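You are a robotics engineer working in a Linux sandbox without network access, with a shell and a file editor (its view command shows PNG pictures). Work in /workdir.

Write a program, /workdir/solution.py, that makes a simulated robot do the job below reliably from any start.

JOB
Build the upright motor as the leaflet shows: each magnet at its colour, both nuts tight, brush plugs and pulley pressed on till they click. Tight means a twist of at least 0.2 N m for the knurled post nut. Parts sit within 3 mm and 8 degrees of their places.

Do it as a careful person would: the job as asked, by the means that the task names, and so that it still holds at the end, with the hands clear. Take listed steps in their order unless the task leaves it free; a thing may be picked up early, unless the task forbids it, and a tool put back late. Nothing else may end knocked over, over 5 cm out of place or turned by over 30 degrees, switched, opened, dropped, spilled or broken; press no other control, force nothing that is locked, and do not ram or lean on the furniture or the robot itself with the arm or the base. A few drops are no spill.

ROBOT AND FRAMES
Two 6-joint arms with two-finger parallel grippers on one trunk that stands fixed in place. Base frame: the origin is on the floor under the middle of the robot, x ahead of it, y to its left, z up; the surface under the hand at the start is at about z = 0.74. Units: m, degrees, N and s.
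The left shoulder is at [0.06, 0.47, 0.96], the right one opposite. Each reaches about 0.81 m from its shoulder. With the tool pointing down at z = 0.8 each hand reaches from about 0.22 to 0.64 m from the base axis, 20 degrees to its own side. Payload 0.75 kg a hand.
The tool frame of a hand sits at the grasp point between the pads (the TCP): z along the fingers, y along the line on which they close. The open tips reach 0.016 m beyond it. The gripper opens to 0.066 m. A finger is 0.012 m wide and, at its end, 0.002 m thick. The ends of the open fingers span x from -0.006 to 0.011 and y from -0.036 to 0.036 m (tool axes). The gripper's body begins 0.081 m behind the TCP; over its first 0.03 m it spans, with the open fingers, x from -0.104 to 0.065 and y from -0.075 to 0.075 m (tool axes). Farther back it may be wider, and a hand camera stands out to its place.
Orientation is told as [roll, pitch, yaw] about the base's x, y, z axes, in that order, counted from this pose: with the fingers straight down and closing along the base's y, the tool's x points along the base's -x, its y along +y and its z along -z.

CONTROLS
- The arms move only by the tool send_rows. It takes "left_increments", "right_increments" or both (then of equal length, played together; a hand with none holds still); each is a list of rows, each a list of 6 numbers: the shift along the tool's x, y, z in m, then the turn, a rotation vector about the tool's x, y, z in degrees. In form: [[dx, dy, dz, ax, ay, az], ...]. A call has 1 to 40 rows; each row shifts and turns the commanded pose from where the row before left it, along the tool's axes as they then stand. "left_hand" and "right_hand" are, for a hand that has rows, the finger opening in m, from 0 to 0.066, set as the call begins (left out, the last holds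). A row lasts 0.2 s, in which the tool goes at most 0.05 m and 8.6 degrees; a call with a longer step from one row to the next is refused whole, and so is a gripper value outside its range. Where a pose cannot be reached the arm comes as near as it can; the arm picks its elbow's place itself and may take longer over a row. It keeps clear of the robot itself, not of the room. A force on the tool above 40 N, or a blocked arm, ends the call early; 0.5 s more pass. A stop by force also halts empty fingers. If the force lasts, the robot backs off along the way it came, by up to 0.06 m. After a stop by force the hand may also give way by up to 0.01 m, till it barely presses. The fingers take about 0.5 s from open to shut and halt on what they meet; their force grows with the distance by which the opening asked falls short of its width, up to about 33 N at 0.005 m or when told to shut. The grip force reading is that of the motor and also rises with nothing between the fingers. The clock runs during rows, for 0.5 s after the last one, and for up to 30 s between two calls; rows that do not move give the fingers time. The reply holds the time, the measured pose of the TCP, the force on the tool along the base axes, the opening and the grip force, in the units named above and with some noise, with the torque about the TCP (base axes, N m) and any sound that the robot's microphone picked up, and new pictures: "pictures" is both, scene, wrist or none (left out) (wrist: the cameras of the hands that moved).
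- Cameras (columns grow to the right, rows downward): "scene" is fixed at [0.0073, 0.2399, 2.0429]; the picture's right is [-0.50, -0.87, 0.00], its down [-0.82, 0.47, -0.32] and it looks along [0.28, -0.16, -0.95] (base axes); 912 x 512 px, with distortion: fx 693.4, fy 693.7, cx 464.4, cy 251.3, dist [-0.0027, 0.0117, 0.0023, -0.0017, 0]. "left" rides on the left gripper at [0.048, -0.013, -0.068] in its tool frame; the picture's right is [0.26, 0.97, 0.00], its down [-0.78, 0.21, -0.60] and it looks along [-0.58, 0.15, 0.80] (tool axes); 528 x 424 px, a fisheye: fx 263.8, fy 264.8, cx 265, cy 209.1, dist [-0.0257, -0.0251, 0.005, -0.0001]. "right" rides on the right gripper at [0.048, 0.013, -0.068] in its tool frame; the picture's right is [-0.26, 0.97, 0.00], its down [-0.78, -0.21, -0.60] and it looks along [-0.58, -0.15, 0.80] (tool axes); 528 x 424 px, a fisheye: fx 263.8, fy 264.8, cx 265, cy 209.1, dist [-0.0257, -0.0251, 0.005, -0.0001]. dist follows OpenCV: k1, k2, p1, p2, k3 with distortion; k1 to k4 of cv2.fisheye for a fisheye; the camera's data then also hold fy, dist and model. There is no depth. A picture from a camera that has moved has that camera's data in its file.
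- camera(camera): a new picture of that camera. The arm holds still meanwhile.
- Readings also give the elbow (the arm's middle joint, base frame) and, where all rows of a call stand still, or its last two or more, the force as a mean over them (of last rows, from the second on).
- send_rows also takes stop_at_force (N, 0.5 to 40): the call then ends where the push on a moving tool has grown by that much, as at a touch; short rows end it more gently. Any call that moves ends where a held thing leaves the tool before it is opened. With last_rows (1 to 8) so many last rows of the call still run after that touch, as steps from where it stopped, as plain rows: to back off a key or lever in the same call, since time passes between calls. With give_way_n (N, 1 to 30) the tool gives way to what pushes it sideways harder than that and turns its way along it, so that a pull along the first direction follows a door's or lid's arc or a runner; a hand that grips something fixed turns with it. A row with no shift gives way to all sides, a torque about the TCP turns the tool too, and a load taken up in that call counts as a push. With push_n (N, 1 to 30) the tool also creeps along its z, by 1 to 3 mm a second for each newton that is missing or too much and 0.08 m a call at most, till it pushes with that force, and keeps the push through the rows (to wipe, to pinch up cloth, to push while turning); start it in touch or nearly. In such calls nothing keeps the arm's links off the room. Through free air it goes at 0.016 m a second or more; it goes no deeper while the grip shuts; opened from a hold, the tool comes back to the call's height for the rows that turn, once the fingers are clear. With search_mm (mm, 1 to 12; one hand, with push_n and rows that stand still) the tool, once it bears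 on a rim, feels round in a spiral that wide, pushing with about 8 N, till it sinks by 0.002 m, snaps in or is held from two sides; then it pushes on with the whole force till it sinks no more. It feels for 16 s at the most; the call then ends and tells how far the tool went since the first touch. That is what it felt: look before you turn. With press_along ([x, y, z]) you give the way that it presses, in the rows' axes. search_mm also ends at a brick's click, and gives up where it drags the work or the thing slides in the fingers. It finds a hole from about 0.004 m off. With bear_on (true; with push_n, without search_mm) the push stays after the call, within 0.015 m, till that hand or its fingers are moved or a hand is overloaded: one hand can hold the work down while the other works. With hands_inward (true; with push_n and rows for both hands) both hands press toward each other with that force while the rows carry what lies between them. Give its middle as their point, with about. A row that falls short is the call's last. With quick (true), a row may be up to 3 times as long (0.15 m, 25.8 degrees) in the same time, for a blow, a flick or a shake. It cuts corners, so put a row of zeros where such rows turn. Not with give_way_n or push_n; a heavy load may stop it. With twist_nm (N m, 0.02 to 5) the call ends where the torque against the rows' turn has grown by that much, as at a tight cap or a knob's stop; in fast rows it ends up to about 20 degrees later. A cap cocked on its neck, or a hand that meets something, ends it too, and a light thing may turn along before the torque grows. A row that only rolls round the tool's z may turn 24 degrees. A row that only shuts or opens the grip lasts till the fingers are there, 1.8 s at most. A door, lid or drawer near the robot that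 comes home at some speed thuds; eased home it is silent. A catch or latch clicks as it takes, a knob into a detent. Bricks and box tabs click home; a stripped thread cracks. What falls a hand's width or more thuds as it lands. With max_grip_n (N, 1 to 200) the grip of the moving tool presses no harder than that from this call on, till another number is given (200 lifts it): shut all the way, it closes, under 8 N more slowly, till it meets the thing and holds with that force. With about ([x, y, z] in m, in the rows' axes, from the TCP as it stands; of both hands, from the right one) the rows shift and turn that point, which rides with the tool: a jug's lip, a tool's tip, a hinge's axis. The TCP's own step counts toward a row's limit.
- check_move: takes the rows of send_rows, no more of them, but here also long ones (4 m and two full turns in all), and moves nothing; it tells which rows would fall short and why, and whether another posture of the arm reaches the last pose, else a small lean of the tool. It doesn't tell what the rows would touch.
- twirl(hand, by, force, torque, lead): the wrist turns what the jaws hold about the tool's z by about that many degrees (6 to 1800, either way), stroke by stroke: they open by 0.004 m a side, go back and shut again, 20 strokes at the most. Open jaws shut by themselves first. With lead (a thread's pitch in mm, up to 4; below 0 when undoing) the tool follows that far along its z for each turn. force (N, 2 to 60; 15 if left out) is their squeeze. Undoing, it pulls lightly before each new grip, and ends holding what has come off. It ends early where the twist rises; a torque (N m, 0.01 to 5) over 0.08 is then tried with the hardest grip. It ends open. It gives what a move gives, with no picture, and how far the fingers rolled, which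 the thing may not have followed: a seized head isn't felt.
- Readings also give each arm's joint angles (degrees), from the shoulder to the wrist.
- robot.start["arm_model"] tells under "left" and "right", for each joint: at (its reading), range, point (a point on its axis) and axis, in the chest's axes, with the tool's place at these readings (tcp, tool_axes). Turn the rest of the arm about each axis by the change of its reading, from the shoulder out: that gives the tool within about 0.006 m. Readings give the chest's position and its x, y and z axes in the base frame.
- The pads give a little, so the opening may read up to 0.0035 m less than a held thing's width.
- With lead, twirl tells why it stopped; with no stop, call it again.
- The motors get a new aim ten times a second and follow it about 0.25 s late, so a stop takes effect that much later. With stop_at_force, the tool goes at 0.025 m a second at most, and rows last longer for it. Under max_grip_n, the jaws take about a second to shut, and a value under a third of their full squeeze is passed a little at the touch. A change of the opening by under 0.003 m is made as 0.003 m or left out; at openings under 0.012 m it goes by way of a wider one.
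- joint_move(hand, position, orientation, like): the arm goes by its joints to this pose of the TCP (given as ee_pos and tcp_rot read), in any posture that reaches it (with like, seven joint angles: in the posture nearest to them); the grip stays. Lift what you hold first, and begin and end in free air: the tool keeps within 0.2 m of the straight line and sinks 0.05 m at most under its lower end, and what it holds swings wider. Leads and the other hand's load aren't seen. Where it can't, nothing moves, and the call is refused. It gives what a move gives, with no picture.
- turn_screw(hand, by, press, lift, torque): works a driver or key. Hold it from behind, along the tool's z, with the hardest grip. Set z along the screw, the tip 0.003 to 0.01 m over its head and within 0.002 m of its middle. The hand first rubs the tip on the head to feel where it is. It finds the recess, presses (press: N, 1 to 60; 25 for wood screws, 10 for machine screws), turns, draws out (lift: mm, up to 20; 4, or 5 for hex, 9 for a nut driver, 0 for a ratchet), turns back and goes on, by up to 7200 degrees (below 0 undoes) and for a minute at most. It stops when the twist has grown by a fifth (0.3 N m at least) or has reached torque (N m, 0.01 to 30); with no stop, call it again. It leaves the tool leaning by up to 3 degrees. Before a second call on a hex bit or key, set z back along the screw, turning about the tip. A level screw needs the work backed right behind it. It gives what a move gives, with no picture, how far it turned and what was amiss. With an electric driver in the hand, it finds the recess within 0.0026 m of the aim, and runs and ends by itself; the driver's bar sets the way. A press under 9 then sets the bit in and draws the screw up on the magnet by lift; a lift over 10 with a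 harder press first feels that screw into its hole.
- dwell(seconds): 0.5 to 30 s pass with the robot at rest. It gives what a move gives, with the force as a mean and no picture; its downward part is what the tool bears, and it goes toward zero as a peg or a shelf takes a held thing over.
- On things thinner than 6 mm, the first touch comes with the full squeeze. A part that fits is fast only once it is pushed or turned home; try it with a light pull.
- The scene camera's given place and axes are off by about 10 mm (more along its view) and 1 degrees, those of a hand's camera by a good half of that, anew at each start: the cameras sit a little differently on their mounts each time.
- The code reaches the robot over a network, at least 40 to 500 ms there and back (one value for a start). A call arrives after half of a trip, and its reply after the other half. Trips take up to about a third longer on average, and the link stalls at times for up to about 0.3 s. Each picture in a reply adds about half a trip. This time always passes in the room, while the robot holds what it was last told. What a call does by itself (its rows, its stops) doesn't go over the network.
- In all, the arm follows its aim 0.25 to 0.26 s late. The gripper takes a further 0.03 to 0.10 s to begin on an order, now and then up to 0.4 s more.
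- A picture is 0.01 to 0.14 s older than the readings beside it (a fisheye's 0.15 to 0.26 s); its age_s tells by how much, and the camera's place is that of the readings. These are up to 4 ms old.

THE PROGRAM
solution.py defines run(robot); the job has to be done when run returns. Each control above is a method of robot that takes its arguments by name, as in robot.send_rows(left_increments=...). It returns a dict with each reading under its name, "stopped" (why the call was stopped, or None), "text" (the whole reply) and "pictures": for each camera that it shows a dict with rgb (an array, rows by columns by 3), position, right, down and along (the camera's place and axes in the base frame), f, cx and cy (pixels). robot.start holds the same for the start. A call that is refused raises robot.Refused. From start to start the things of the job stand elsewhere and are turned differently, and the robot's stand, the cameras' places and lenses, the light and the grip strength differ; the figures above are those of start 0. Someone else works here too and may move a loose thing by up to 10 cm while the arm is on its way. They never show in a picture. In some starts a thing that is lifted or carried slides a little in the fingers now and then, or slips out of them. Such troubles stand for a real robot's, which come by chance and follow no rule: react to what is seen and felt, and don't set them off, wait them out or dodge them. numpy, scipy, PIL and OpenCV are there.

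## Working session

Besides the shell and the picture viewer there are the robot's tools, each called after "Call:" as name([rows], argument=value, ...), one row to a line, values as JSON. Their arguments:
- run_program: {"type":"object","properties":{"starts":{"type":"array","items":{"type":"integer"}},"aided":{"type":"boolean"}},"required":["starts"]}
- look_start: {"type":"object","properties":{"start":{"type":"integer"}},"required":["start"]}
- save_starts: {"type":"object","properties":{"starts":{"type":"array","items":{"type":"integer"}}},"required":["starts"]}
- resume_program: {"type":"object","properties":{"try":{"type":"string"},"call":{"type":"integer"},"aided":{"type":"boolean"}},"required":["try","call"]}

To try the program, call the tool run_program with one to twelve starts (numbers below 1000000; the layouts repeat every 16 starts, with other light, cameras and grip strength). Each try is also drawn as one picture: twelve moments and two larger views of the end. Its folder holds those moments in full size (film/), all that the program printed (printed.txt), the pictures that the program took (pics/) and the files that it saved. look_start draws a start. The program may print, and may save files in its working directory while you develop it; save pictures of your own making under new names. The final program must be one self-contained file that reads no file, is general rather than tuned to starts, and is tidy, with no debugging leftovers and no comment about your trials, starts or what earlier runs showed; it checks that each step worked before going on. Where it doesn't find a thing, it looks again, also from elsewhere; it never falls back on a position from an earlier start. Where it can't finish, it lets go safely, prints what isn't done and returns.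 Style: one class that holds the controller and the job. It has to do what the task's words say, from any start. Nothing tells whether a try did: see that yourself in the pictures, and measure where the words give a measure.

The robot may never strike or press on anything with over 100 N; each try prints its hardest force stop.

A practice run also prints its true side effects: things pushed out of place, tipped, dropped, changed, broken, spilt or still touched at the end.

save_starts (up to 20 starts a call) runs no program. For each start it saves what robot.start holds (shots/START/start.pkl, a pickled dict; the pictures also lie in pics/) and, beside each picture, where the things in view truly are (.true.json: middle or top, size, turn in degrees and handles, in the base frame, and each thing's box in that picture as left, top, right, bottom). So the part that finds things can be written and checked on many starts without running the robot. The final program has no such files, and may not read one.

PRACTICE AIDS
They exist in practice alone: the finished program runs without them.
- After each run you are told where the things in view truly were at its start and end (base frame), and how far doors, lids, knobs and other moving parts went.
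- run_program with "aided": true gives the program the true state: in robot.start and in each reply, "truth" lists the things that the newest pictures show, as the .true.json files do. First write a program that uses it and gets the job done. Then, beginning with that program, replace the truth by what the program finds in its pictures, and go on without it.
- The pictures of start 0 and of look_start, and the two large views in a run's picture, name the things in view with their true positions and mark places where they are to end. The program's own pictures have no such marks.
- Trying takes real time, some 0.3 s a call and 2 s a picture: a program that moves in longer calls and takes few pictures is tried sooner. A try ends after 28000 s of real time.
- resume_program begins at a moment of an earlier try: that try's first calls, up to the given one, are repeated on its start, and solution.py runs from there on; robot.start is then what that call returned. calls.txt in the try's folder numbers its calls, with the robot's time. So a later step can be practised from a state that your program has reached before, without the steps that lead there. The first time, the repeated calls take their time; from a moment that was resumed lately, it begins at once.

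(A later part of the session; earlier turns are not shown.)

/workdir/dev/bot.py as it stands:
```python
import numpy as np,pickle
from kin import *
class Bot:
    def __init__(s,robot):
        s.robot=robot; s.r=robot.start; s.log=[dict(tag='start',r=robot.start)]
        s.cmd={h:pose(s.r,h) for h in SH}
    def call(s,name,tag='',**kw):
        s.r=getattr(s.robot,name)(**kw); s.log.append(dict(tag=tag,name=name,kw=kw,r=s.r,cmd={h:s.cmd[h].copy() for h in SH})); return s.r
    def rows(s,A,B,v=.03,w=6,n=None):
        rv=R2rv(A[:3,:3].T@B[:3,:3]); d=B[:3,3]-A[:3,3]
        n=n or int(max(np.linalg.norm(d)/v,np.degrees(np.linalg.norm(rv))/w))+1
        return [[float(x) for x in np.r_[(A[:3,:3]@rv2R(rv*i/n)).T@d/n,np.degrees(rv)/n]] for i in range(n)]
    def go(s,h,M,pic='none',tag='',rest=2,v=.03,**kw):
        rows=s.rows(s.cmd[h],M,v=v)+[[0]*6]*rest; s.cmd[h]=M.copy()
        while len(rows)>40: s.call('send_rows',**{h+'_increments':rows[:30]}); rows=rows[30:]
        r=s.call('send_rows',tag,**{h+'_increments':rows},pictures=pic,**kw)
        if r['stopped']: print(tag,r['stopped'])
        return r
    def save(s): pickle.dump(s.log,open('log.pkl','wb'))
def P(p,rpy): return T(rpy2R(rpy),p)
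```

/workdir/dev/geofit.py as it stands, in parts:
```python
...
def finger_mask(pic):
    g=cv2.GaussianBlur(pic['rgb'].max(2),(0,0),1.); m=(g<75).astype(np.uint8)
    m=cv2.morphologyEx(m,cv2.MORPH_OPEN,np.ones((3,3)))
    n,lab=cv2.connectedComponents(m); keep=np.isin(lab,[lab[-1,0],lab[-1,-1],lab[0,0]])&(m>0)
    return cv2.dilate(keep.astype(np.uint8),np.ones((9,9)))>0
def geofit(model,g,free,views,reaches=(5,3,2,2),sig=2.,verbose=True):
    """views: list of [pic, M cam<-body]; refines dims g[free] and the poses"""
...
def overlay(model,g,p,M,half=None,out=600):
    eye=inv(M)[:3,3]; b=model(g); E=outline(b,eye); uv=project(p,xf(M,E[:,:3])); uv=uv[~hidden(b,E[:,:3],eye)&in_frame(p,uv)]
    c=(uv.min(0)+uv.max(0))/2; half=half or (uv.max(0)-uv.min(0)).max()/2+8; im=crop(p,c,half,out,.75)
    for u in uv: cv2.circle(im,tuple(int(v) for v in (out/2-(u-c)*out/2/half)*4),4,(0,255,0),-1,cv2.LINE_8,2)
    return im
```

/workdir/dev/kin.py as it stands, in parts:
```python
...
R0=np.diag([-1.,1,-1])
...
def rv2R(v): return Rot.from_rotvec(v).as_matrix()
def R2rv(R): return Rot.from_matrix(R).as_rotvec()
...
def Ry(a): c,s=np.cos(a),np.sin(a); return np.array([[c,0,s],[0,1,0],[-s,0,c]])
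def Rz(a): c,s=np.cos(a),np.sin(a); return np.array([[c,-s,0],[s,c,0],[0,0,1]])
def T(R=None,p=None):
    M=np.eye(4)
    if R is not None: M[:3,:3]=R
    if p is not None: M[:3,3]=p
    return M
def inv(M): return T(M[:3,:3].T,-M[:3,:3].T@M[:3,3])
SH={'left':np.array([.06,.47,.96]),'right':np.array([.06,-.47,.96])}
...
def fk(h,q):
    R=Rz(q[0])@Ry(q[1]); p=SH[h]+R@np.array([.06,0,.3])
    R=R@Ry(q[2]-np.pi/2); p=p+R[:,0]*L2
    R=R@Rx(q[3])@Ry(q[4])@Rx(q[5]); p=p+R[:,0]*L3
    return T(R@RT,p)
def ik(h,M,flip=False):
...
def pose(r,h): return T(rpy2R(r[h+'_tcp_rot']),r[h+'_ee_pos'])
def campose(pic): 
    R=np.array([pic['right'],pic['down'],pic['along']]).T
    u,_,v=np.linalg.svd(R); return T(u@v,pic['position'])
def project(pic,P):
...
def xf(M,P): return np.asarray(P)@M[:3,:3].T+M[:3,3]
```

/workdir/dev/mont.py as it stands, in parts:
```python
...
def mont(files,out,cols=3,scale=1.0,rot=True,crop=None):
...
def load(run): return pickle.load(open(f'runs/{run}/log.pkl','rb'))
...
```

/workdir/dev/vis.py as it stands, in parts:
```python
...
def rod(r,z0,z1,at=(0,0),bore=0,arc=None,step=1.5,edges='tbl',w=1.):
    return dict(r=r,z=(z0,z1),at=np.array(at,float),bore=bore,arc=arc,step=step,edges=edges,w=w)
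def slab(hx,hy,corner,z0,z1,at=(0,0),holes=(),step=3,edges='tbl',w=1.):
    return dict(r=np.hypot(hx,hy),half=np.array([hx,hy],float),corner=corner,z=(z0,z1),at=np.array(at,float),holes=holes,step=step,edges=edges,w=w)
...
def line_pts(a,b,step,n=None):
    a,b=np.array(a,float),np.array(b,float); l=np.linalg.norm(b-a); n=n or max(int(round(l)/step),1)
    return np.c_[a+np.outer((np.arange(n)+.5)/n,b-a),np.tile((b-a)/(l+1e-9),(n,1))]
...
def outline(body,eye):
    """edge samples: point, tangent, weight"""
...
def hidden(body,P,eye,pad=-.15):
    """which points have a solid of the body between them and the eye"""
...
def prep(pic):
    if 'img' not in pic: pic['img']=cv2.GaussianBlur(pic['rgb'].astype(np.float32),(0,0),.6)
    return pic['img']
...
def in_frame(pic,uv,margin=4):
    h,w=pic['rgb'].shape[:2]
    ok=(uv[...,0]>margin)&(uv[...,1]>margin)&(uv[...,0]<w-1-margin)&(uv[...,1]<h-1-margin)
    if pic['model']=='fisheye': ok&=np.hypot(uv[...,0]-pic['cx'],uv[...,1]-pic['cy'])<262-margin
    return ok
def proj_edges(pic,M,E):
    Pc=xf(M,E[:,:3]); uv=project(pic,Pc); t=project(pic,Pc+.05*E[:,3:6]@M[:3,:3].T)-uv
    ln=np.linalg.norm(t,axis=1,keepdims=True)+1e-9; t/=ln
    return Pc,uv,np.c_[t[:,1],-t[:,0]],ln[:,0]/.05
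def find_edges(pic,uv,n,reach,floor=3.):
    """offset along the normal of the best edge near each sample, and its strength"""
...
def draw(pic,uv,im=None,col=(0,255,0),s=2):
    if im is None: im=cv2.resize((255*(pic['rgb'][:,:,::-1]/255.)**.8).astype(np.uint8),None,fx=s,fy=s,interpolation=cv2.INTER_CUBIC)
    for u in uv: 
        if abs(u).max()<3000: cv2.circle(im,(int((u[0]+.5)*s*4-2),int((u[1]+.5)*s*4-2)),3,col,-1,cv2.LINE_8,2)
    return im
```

View /workdir/v/a.png

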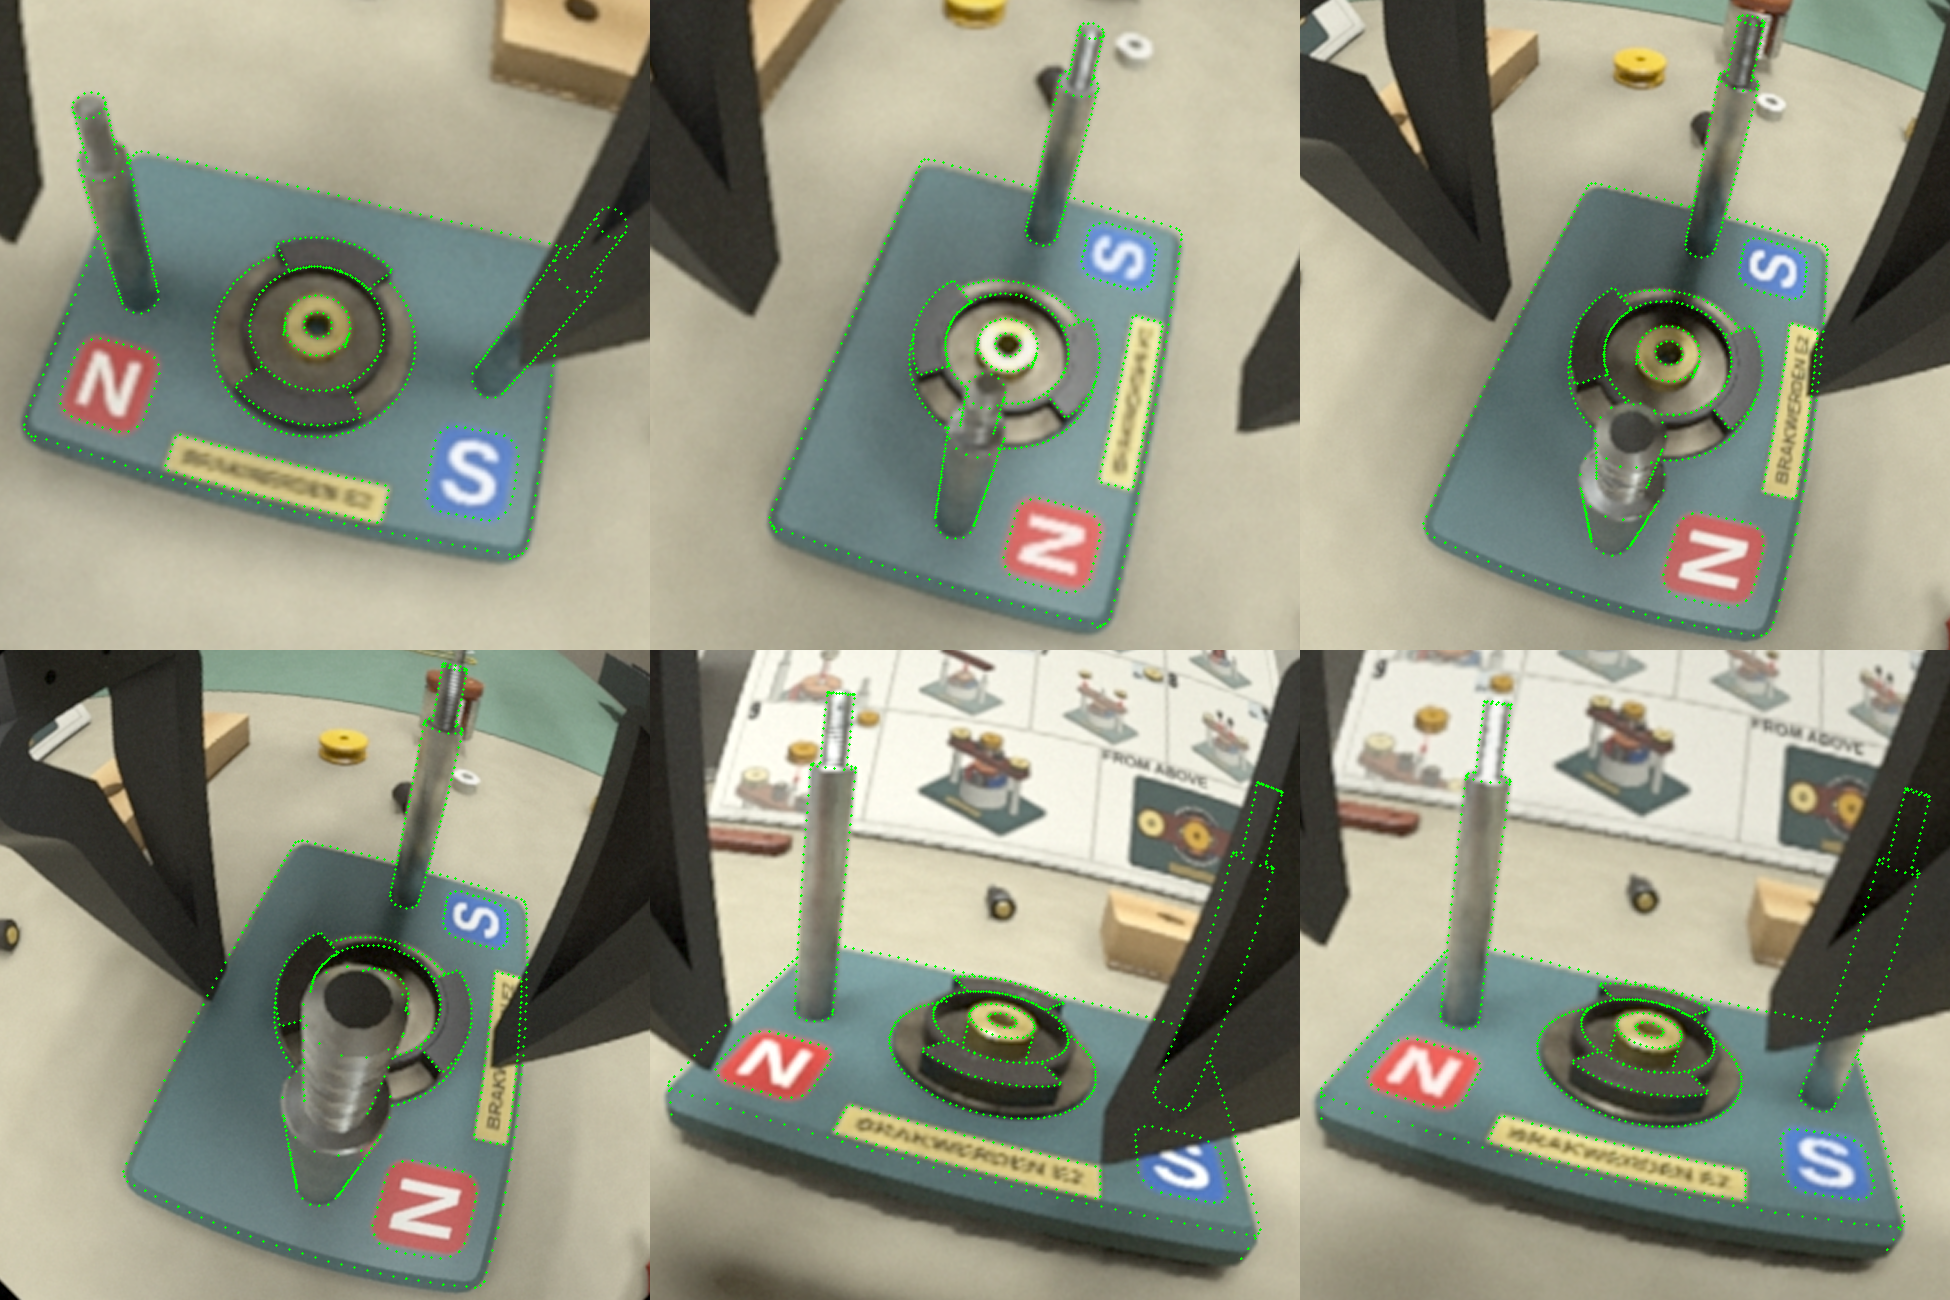

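```bash
cd /workdir; cat >> dev/vis.py <<'EOF'

def edge_maps(pic,blur):
    """edge strength for 8 directions, blurred by so many px"""
    key=('maps',blur)
    if key not in pic:
        if 'dirs' not in pic:
            im=prep(pic); gx=cv2.Sobel(im,cv2.CV_32F,1,0,scale=1/8); gy=cv2.Sobel(im,cv2.CV_32F,0,1,scale=1/8)
            xx,yy,xy=(gx*gx).sum(2),(gy*gy).sum(2),(gx*gy).sum(2); tot=xx+yy
            st=np.sqrt(tot); st=np.clip((st-1.5)/(st+6),0,1); c2,s2=(xx-yy)/(tot+1e-6),2*xy/(tot+1e-6)
            pic['dirs']=[st*(np.maximum(c2*np.float32(np.cos(k*np.pi/4))+s2*np.float32(np.sin(k*np.pi/4)),0)**2-.2) for k in range(8)]
        pic[key]=np.stack([cv2.GaussianBlur(m,(0,0),blur) for m in pic['dirs']])
    return pic[key]
def visible(pic,M,body,others=()):
    eye=inv(M)[:3,3]; E=outline(body,eye); E=E[~hidden(body,E[:,:3],eye)]
    Pc=xf(M,E[:,:3]); uv=project(pic,Pc); ok=in_frame(pic,uv)
    for b,N in others:
        Ni=inv(N); ok[ok]=~hidden(b,xf(Ni,Pc[ok]),Ni[:3,3],.1)
    if 'mask' in pic: ok[ok]=~pic['mask'][uv[ok,1].astype(int),uv[ok,0].astype(int)]
    return E[ok]
def search(pic,M,body,shifts,blur,others=(),most=160):
    """best of the shifts (camera frame) of a body; returns score and pose"""
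    E=visible(pic,M,body,others)
    if len(E)<6: return -1,M
    E=E[::-(-len(E)//most)]; Pc,uv,n,sc=proj_edges(pic,M,E); k=np.round(np.arctan2(n[:,1],n[:,0])*8/np.pi).astype(int)%8
    maps=edge_maps(pic,blur); U=project(pic,Pc[None]+shifts[:,None]); ok=in_frame(pic,U); U=np.where(ok[...,None],U+.5,0).astype(int)
    if 'mask' in pic: ok&=~pic['mask'][U[...,1],U[...,0]]
    w=E[:,6]*np.minimum(sc,1.5); s=(maps[k[None],U[...,1],U[...,0]]*ok)@w/w.sum(); i=s.argmax()
    return s[i],T(p=shifts[i])@M
def grid3(axes,spans,steps):
    g=np.meshgrid(*[np.arange(-(r//s),r//s+1)*s for r,s in zip(spans,steps)],indexing='ij')
    return np.stack([a.ravel() for a in g],1)@np.asarray(axes)
def refine(pic,M,body,F,sigma,others=(),reaches=(4,3,2,2)):
    """Gauss-Newton fit of a body's edges; sigma: prior (mm, degrees) about the frame F (camera frame)"""
    pr=1/np.r_[sigma[:3],np.radians(sigma[3:])]**2; x=np.zeros(6); M0=M; Fi=inv(F); info=dict(support=0.,n=0,cov=np.diag(1/pr),rms=9.)
    for reach in reaches:
        E=visible(pic,M,body,others)
        if len(E)<6: break
        Pc,uv,n,sc=proj_edges(pic,M,E); d,st=find_edges(pic,uv,n,reach)
        G=np.stack([((project(pic,Pc+.05*a)-uv)*n).sum(1)/.05 for a in F[:3,:3].T],1)
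        J=np.c_[G,np.cross(xf(Fi,Pc)-x[:3],G)]; base=E[:,6]*np.minimum(1,sc/1.5); w0=base*np.minimum(st,16)/16; dx=np.zeros(6)
        for c in (reach,reach/2,reach/3,reach/4):
            w=w0/(1+((d-J@dx)/c)**2); H=J.T@(J*w[:,None])+np.diag(pr); dx=np.linalg.solve(H,J.T@(w*d)-pr*x)
        x+=dx; M=F@T(rv2R(x[3:]),x[:3])@Fi@M0; r=d-J@dx
        info=dict(support=base@((st>4)&(np.abs(r)<1))/base.sum(),n=base.sum(),cov=np.linalg.inv(H),rms=np.sqrt(w@r**2/(w.sum()+1e-9)),x=x)
    return M,info
EOF
cat > /tmp/f2.py <<'EOF'
from geofit import *
L=load('005_start0')
def view(i,pos,yaw,model,g,lying=False):
    p=list(L[i]['r']['pictures'].values())[-1]; p['mask']=finger_mask(p); C=campose(p); C[:3,3]*=1e3
    B=T(Rz(np.radians(yaw)),np.array(pos)*1e3); best=(-1,)
    for dy in (-6,-3,0,3,6):
      for dp in (-4,0,4):
       for dr in (-4,0,4):
        M=inv(C)@B@T(rv2R(np.radians([dr,dp,dy]))); 
        if lying: M=M@T(Ry(np.pi/2))
        best=max(best,search(p,M,model(g),grid3(inv(C)[:3,:3].T,(20,20,9),(1.5,1.5,3)),2.,most=60),key=lambda a:a[0])
    M=best[1]; M=search(p,M,model(g),grid3(np.eye(3),(2,2,6),(.4,.4,1)),1.)[1]
    M,info=refine(p,M,model(g),M,np.array([3,3,3,4,4,4])); print(i,round(best[0],2),round(info['support'],2),(xf(C@M,[0,0,0])-B[:3,3]).round(1)); return [p,M]
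out=[]
def do(model,g,free,vs,**kw):
    V=[view(i,pos,yaw,model,g,**kw) for i,pos,yaw in vs]; geofit(model,g,free.split(),V,reaches=(4,3,2,2),sig=1); out.extend(overlay(model,g,*v,out=380) for v in V)
def bridge(g): return [slab(g['w'],58,g['c'],0,g['h'],holes=[(0,0,g['r0'])]+[(0,s*g['y1'],g['r1']) for s in (1,-1)]+[(0,s*g['y2'],g['r2']) for s in (1,-1)],step=2)]
do(bridge,dict(w=14,c=6,h=8,r0=3.4,y1=14.5,r1=3,y2=46,r2=3.4),'w c r0 y1 r1 y2 r2',[(33,(.582,.254,.74),4),(34,(.582,.254,.74),4)])
def ring(g): return [rod(29,0,g['h'],bore=g['ri'],step=2)]
do(ring,dict(h=32,ri=26),'h ri',[(i,(.431,.235,.74),0) for i in (19,22)])
def mag(g): return [rod(g['ro'],0,39,at=(-19.5,0),bore=g['ri'],arc=(-g['a'],g['a']))]
do(mag,dict(ro=25.3,ri=19.3,a=47),'ro ri a',[(i,(.29,.217,.74),-110) for i in (25,26,27,30)])
def plug(g): return [rod(g['pr'],-15.5,g['z1'],step=1),rod(6.5,g['z1'],g['z2'],step=1)]
do(plug,dict(pr=2.7,z1=1.5,z2=14.5),'pr z1 z2',[(37,(.552,.074,.7465),16+180),(42,(.405,-.055,.7465),123+180)],lying=True)
def disc(g): return [rod(g['r'],0,g['h'],bore=g['b'],step=1)]
do(disc,dict(r=7.5,h=8,b=3.4),'h b',[(45,(.383,-.1,.74),0)])
do(disc,dict(r=12.3,h=13,b=3),'h b',[(i,(.289,-.122,.74),0) for i in (54,57)])
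def pul(g): return [rod(14,0,g['a'],step=1.2),rod(g['r'],g['a'],g['c'],edges=''),rod(14,g['c'],12,bore=g['b'],step=1.2)]
do(pul,dict(a=2.5,c=9,r=11,b=2.6),'a c b',[(i,(.454,-.106,.74),0) for i in (48,51)])
def arm(g): return [rod(3,0,g['z0'],edges=''),rod(g['r'],g['z0'],g['z1'],edges='bl'),rod(g['r2'],g['z2'],g['z3']),rod(g['r3'],g['z3'],g['z4'],edges='tl'),rod(g['r4'],g['z4'],98,edges='tl')]
do(arm,dict(z0=9,r=17.7,z1=42,r2=17,z2=47,z3=53,r3=3,z4=84,r4=2.4),'z0 r2 z2 z3 r3 z4 r4',[(i,(.4,-.154,.74),0) for i in (60,63,64)])
def block(g): return [slab(25,62,1,0,22,holes=[(0,g['y0'],g['r0']),(0,g['y1'],g['r1']),(0,g['y2'],g['r1'])])]
do(block,dict(y0=33,r0=5.5,y1=-12,r1=3.5,y2=-45),'y0 r0 y1 r1 y2',[(67,(.535,-.04,.74),0),(74,(.535,-.04,.74),0)])
mont(out,'v/a.png',5,1,False)
EOF
time ./py /tmp/f2.py
```

```text
33 0.26 0.92 [ 6.1 -3.8 -2.3]
34 0.24 0.89 [-2.6 -7.3 -1.8]
med res 0.131 {'w': 14.04, 'c': 7.89, 'h': 8.0, 'r0': 3.53, 'y1': 14.59, 'r1': 3.01, 'y2': 46.18, 'r2': 3.67}
19 0.25 0.84 [ 6.8 -7.8 -3.1]
22 0.3 0.72 [  0.6 -20.    1.4]
med res 0.27 {'h': 32.18, 'ri': 26.39}
25 0.24 0.86 [  6.  -10.2  -4.3]
26 0.31 0.68 [  5.5  -4.9 -10. ]
27 0.21 0.79 [  3.4 -12.5  -4.9]
30 0.28 0.91 [ -2.9 -18.5  -1.6]
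med res 0.23 {'ro': 25.39, 'ri': 19.77, 'a': 47.5}
37 0.27 0.86 [ -2.9 -12.2  -3. ]
42 0.18 0.76 [0.2 5.7 1.3]
med res 0.216 {'pr': 2.62, 'z1': 1.61, 'z2': 15.89}
45 0.29 0.89 [0.2 5.  1.6]
med res 0.27 {'r': 7.5, 'h': 8.07, 'b': 3.58}
54 0.17 0.7 [0.7 6.3 1.3]
57 0.25 0.87 [-9.5 14.8  5.1]
med res 0.362 {'r': 12.3, 'h': 12.55, 'b': 3.2}
48 0.33 0.79 [0.3 3.9 2.1]
51 0.37 0.83 [-4.4  0.  -2.4]
med res 0.325 {'a': 1.84, 'c': 10.34, 'r': 11.0, 'b': 2.78}
60 0.22 0.76 [5.4 2.  8.6]
63 0.2 0.58 [-8.1 -3.8 -5.7]
64 0.19 0.68 [-9.7 -3.9 -2.7]
med res 0.355 {'z0': 9.17, 'r': 17.7, 'z1': 42.0, 'r2': 17.82, 'z2': 46.72, 'z3': 52.16, 'r3': 2.72, 'z4': 82.74, 'r4': 1.72}
67 0.24 0.8 [0.3 4.8 4.5]
74 0.28 0.91 [11.3  3.5  7.6]
med res 0.227 {'y0': 33.0, 'r0': 5.5, 'y1': -13.53, 'r1': 3.19, 'y2': -46.04}
real	0m23.312s
user	0m20.693s
sys	0m2.566s
```

View /workdir/v/a.png

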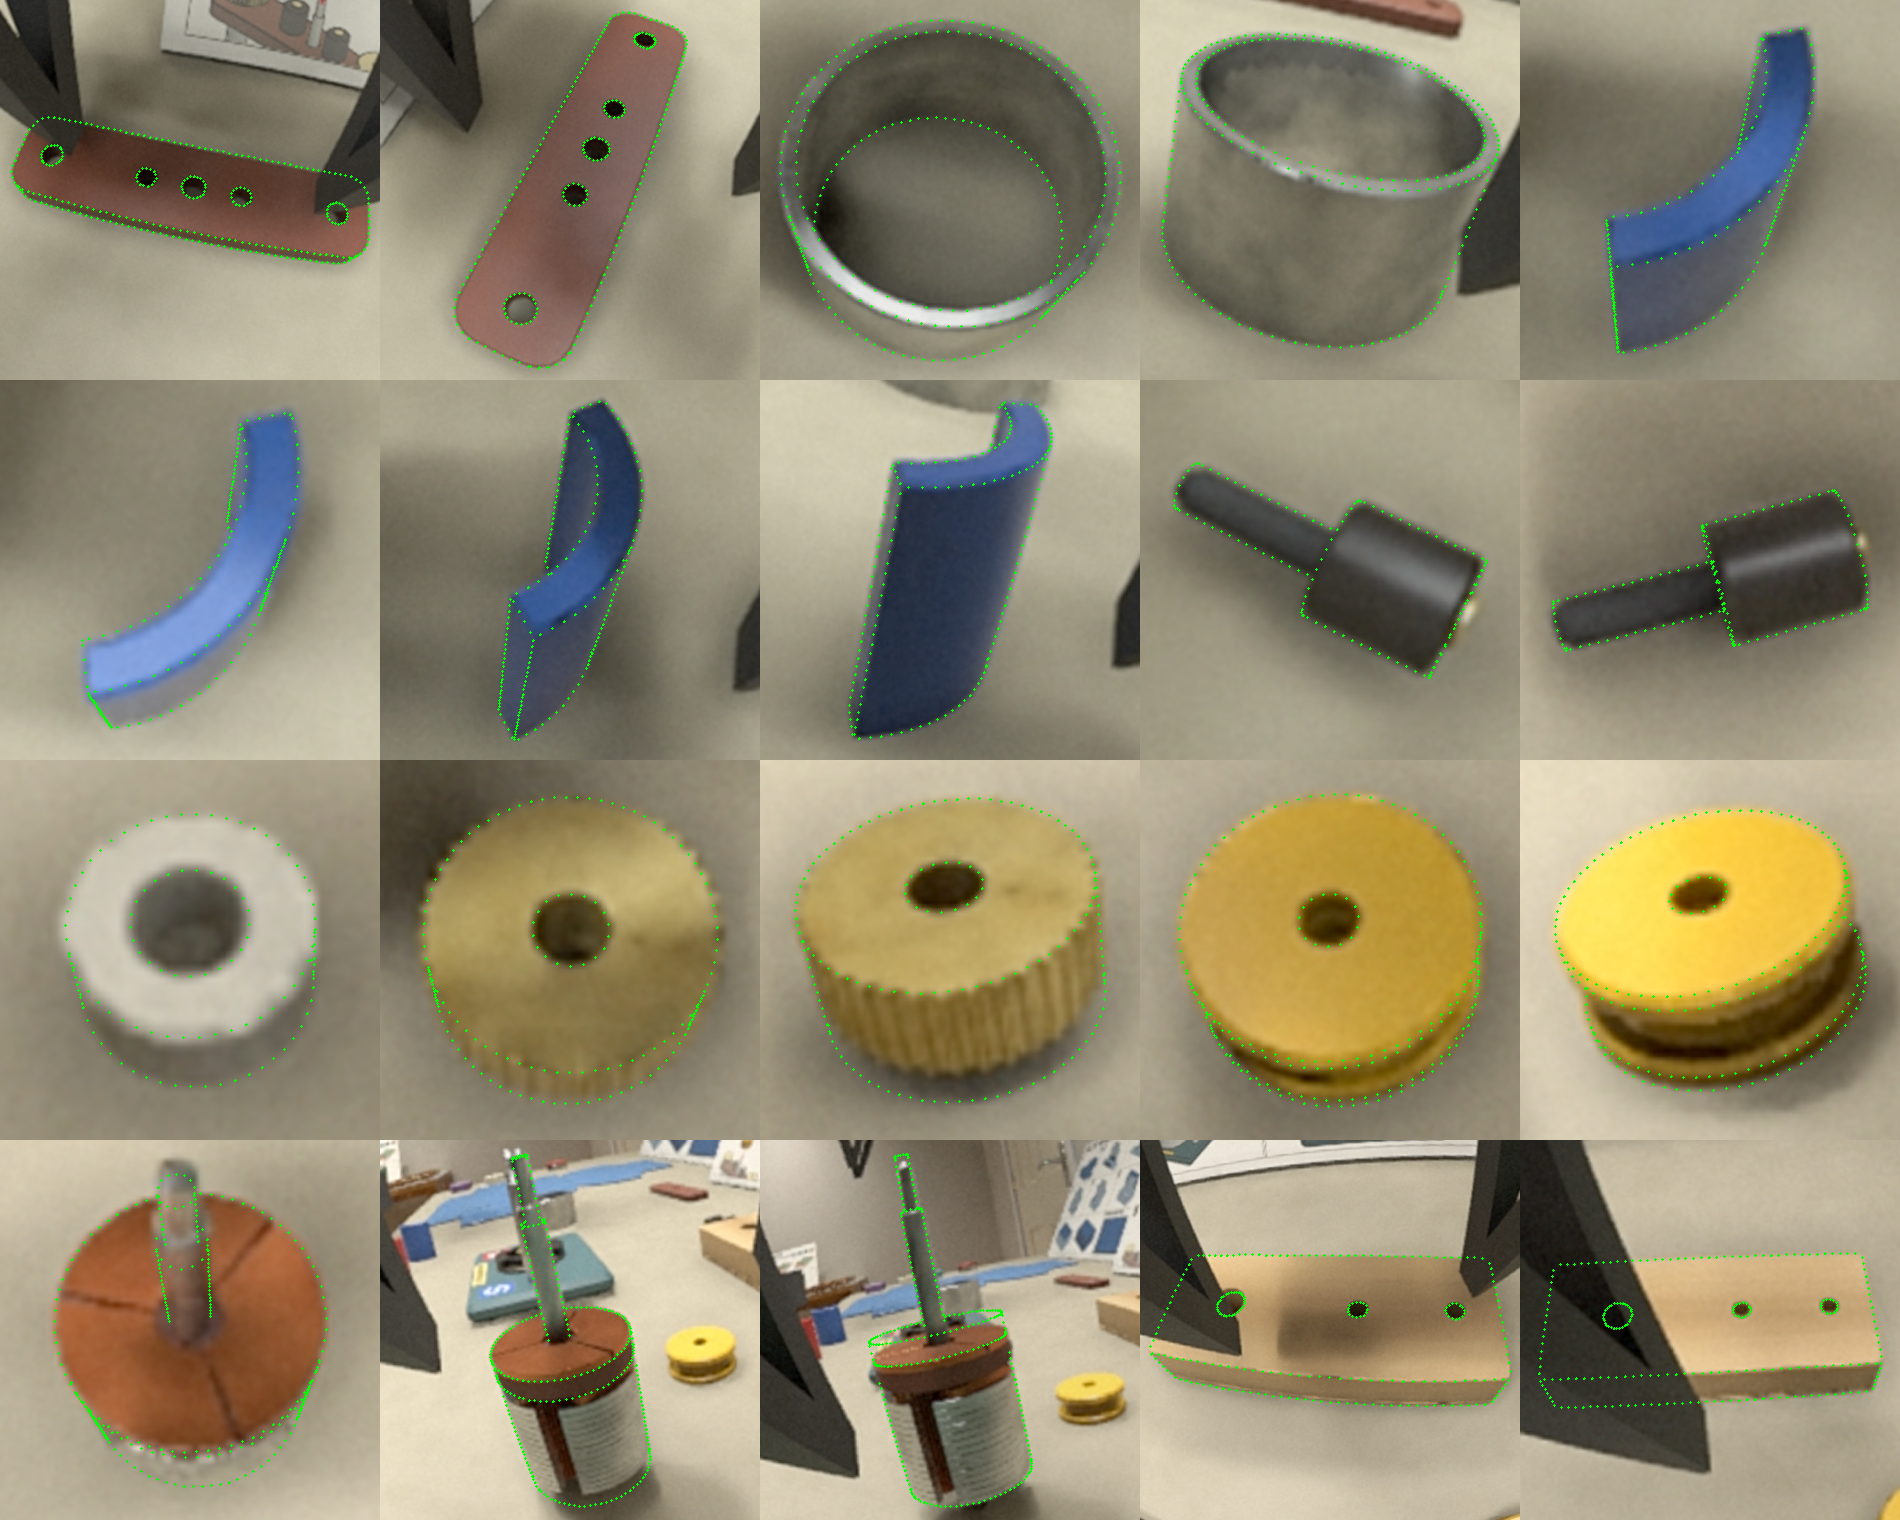

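```bash
cd /workdir; cat > /tmp/f3.py <<'EOF'
from geofit import *
L=load('005_start0')
def edges(g,w):
    out=[]
    for s in (1,-1):
        y=lambda v: s*(w/2+v)
        A=np.array([g['x0'],y(g['y0']),16]);B=np.array([g['x1'],y(g['y0']),16]);C=np.array([g['x1'],y(g['y0']+g['t']),16])
        D=np.array([g['fx'],y(g['fy']),-44]);E=np.array([g['nx'],y(g['ny']),-24])
        out+=[line_pts(A+(B-A)*.12,B+(A-B)*.12,1,8),line_pts(A+(D-A)*.02,D,1,40),line_pts(C+(E-C)*.03,E,1,30)]
    return np.vstack(out)
g=dict(x0=-1.4,x1=8.1,y0=0,t=1.5,fx=-24.5,fy=6.5,nx=17,ny=17); free=['x0','x1','y0','t','fx','fy','nx','ny']
groups=[]
for i in range(16):
    d=pickle.load(open(f'shots/{i}/start.pkl','rb'))
    for h in ('left','right'):
        p=d['pictures'][h]; C=inv(pose(d,h))@campose(p); C[:3,3]*=1e3; groups.append([[(p,66.)],inv(C),inv(C)])
groups[1][0]+=[(L[i]['r']['pictures']['right'],L[i]['r']['right_gripper_width']*1e3) for i in (76,77,78,79,80)]
for G in groups:
    p=G[0][0][0]; M=G[1]; E=edges(g,66); Pc,uv,n,sc=proj_edges(p,M,E); k=np.round(np.arctan2(n[:,1],n[:,0])*8/np.pi).astype(int)%8
    S=grid3(np.eye(3),(14,14,14),(1,1,1)); U=project(p,Pc[None,::2]+S[:,None]); ok=in_frame(p,U); U=np.where(ok[...,None],U+.5,0).astype(int)
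    s=(edge_maps(p,2.)[k[None,::2],U[...,1],U[...,0]]*ok).mean(1); G[1]=T(p=S[s.argmax()])@M
for reach in (6,4,3,2,2,2):
    A=[];D=[];W=[];nf=len(free);N=nf+6*len(groups)
    for k,G in enumerate(groups):
        M=G[1]
        for p,w in G[0]:
            E=edges(g,w); Pc,uv,n,sc=proj_edges(p,M,E); d,st=find_edges(p,uv,n,reach); J=np.zeros((len(E),N))
            for a,key in enumerate(free): J[:,a]=((project(p,xf(M,edges({**g,key:g[key]+.01},w)[:,:3]))-uv)*n).sum(1)/.01
            J[:,nf+6*k:nf+6*k+6]=np.stack([((project(p,xf(T(rv2R(e[3:]),e[:3])@M,E[:,:3]))-uv)*n).sum(1)/1e-4 for e in np.eye(6)*1e-4],1)
            A.append(J);D.append(d);W.append(np.minimum(st,20)/20*in_frame(p,uv))
    A=np.vstack(A);D=np.concatenate(D);W=np.concatenate(W);x=np.zeros(N)
    cur=np.array([np.r_[(G[1]@inv(G[2]))[:3,3],R2rv((G[1]@inv(G[2]))[:3,:3])] for G in groups])
    pr=np.r_[np.full(nf,1e-3),np.tile([1/25]*3+[1/np.radians(.5)**2]*3,len(groups))]*.3; b0=np.r_[np.zeros(nf),-cur.ravel()]
    for c in (reach,reach/2,reach/4):
        w=W/(1+((D-A@x)/c)**2); x=np.linalg.solve(A.T@(A*w[:,None])+np.diag(pr),A.T@(w*D)+pr*b0)
    for a,key in enumerate(free): g[key]+=x[a]
    for k,G in enumerate(groups): e=x[nf+6*k:nf+6*k+6]; G[1]=T(rv2R(e[3:]),e[:3])@G[1]
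    print(np.median(np.abs(D-A@x)).round(3),{k:round(float(v),2) for k,v in g.items()})
off=np.array([np.r_[inv(G[1])[:3,3]-inv(G[2])[:3,3],np.degrees(R2rv(G[1][:3,:3].T@G[2][:3,:3]))] for G in groups])
np.set_printoptions(suppress=True,precision=2,linewidth=150); print(off[:6]); print(off.mean(0),off.std(0),np.abs(off).max(0))
mont([draw(p,project(p,xf(G[1],edges(g,w)[:,:3])),s=1)[100:] for G in groups[1:10:4]+groups[6:7] for p,w in G[0][::4]],'v/a.png',3,1,False)
EOF
time ./py /tmp/f3.py
```

```text
0.083 {'x0': -3.07, 'x1': 6.56, 'y0': -0.06, 't': 2.32, 'fx': -25.13, 'fy': 6.1, 'nx': 14.63, 'ny': 19.42}
0.074 {'x0': -3.08, 'x1': 6.55, 'y0': -0.06, 't': 2.35, 'fx': -25.12, 'fy': 6.09, 'nx': 14.56, 'ny': 19.57}
0.071 {'x0': -3.08, 'x1': 6.57, 'y0': -0.06, 't': 2.32, 'fx': -25.1, 'fy': 6.09, 'nx': 14.56, 'ny': 19.57}
0.07 {'x0': -3.08, 'x1': 6.58, 'y0': -0.05, 't': 2.28, 'fx': -25.1, 'fy': 6.09, 'nx': 14.57, 'ny': 19.56}
0.07 {'x0': -3.08, 'x1': 6.58, 'y0': -0.06, 't': 2.28, 'fx': -25.1, 'fy': 6.09, 'nx': 14.57, 'ny': 19.56}
0.07 {'x0': -3.08, 'x1': 6.58, 'y0': -0.06, 't': 2.28, 'fx': -25.1, 'fy': 6.09, 'nx': 14.57, 'ny': 19.55}
[[ 2.    5.03 -0.67  0.55  0.28 -0.09]
 [-3.33 -0.81  4.81 -0.14  0.34  0.52]
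 [ 4.78  2.73  5.23 -0.14 -0.43  0.65]
 [-2.16  1.81  8.89 -0.36 -0.19  0.35]
 [-0.7   1.01 -4.07 -0.42 -0.43  0.06]
 [-1.19  2.38 -3.54 -0.25  0.64 -0.09]]
[-0.    1.09 -1.   -0.17 -0.01 -0.  ] [3.87 2.82 5.55 0.4  0.35 0.41] [ 8.69  7.54 13.86  0.92  0.74  0.89]
real	0m8.771s
user	0m6.840s
sys	0m1.603s
```

View /workdir/v/a.png

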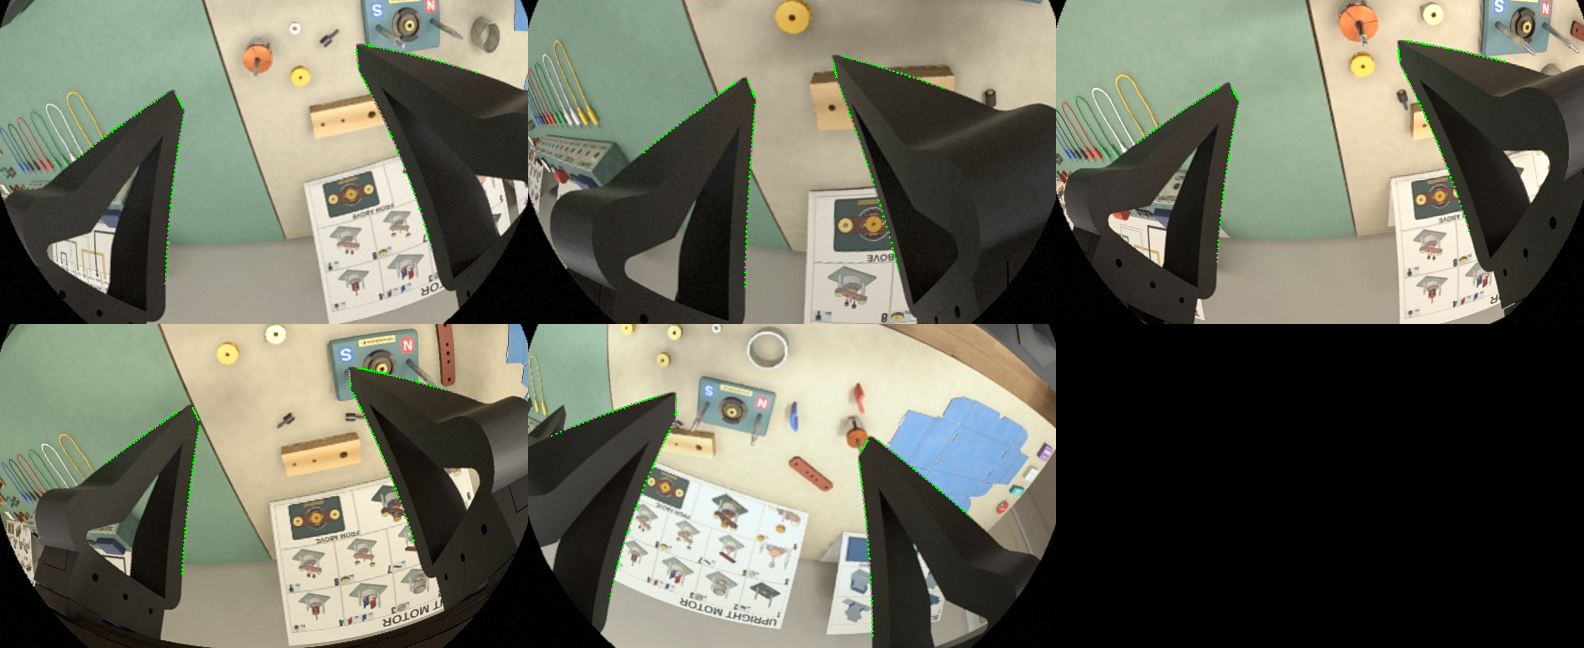

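```bash
cd /workdir
cat > solution.py <<'EOF'
import sys; sys.path.insert(0,'/workdir/dev')
from bot import *
def run(robot):
    b=Bot(robot); rng=np.random.default_rng(1)
    F=np.array([t['centre'] for t in robot.start['truth'] if t['name']=='motor foot'][0])
    home={'left':P([.28,.33,.98],[0,0,0]),'right':P([.28,-.33,.98],[0,0,0])}
    for h in home: b.go(h,home[h])
    for h in home:
        b.go(h,P([.3,.12 if h=='left' else -.12,.95],[0,0,0]),'wrist','cal',rest=5,**{h+'_hand':.03})
        b.go(h,b.cmd[h],'wrist','cal',rest=5,**{h+'_hand':.066})
        Ms=[]
        while len(Ms)<36:
            p=np.r_[F[:2]+rng.uniform([-.17,-.17],[.10,.17]),rng.uniform(.865,.92)]
            az=np.arctan2(*(p-SH[h])[1::-1]); yaw=az+np.radians(rng.uniform(-125,125)); tilt=np.radians(rng.uniform(-10,35))*rng.integers(2)
            R=rv2R(tilt*np.array([np.sin(az),-np.cos(az),0]))@Rz(yaw)@R0; M=T(R,p)
            if np.linalg.norm(p-R[:,2]*L3-SH[h])>.585: continue
            C=M@inv(pose(robot.start,h))@campose(robot.start['pictures'][h]); u=project(robot.start['pictures'][h],xf(inv(C),[F[0],F[1],.755]))
            if not(150<u[0]<380 and 40<u[1]<200): continue
            Ms.append((yaw-az,M))
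        for _,M in sorted(Ms,key=lambda a:a[0]):
            qa,qb=ik(h,b.cmd[h]),ik(h,M); n=int(np.abs(qb-qa).max()/.08)+2; rows=[]
            for k in range(1,n+1):
                N=fk(h,qa+(qb-qa)*k/n); N[2,3]=max(N[2,3],.865); rows+=b.rows(b.cmd[h],N,v=.045,w=8); b.cmd[h]=N
            rows+=[[0]*6]*3
            while len(rows)>40: b.call('send_rows',**{h+'_increments':rows[:30]}); rows=rows[30:]
            r=b.call('send_rows','foot',**{h+'_increments':rows},pictures='wrist')
            if r['stopped']: print(r['stopped']); b.cmd[h]=pose(r,h)
        U=b.cmd[h].copy(); U[2,3]=.93; U[:2,3]=[.33,.15 if h=='left' else -.15]; b.go(h,U); b.go(h,home[h])
    b.save()
EOF
```

```text
(no output)
```

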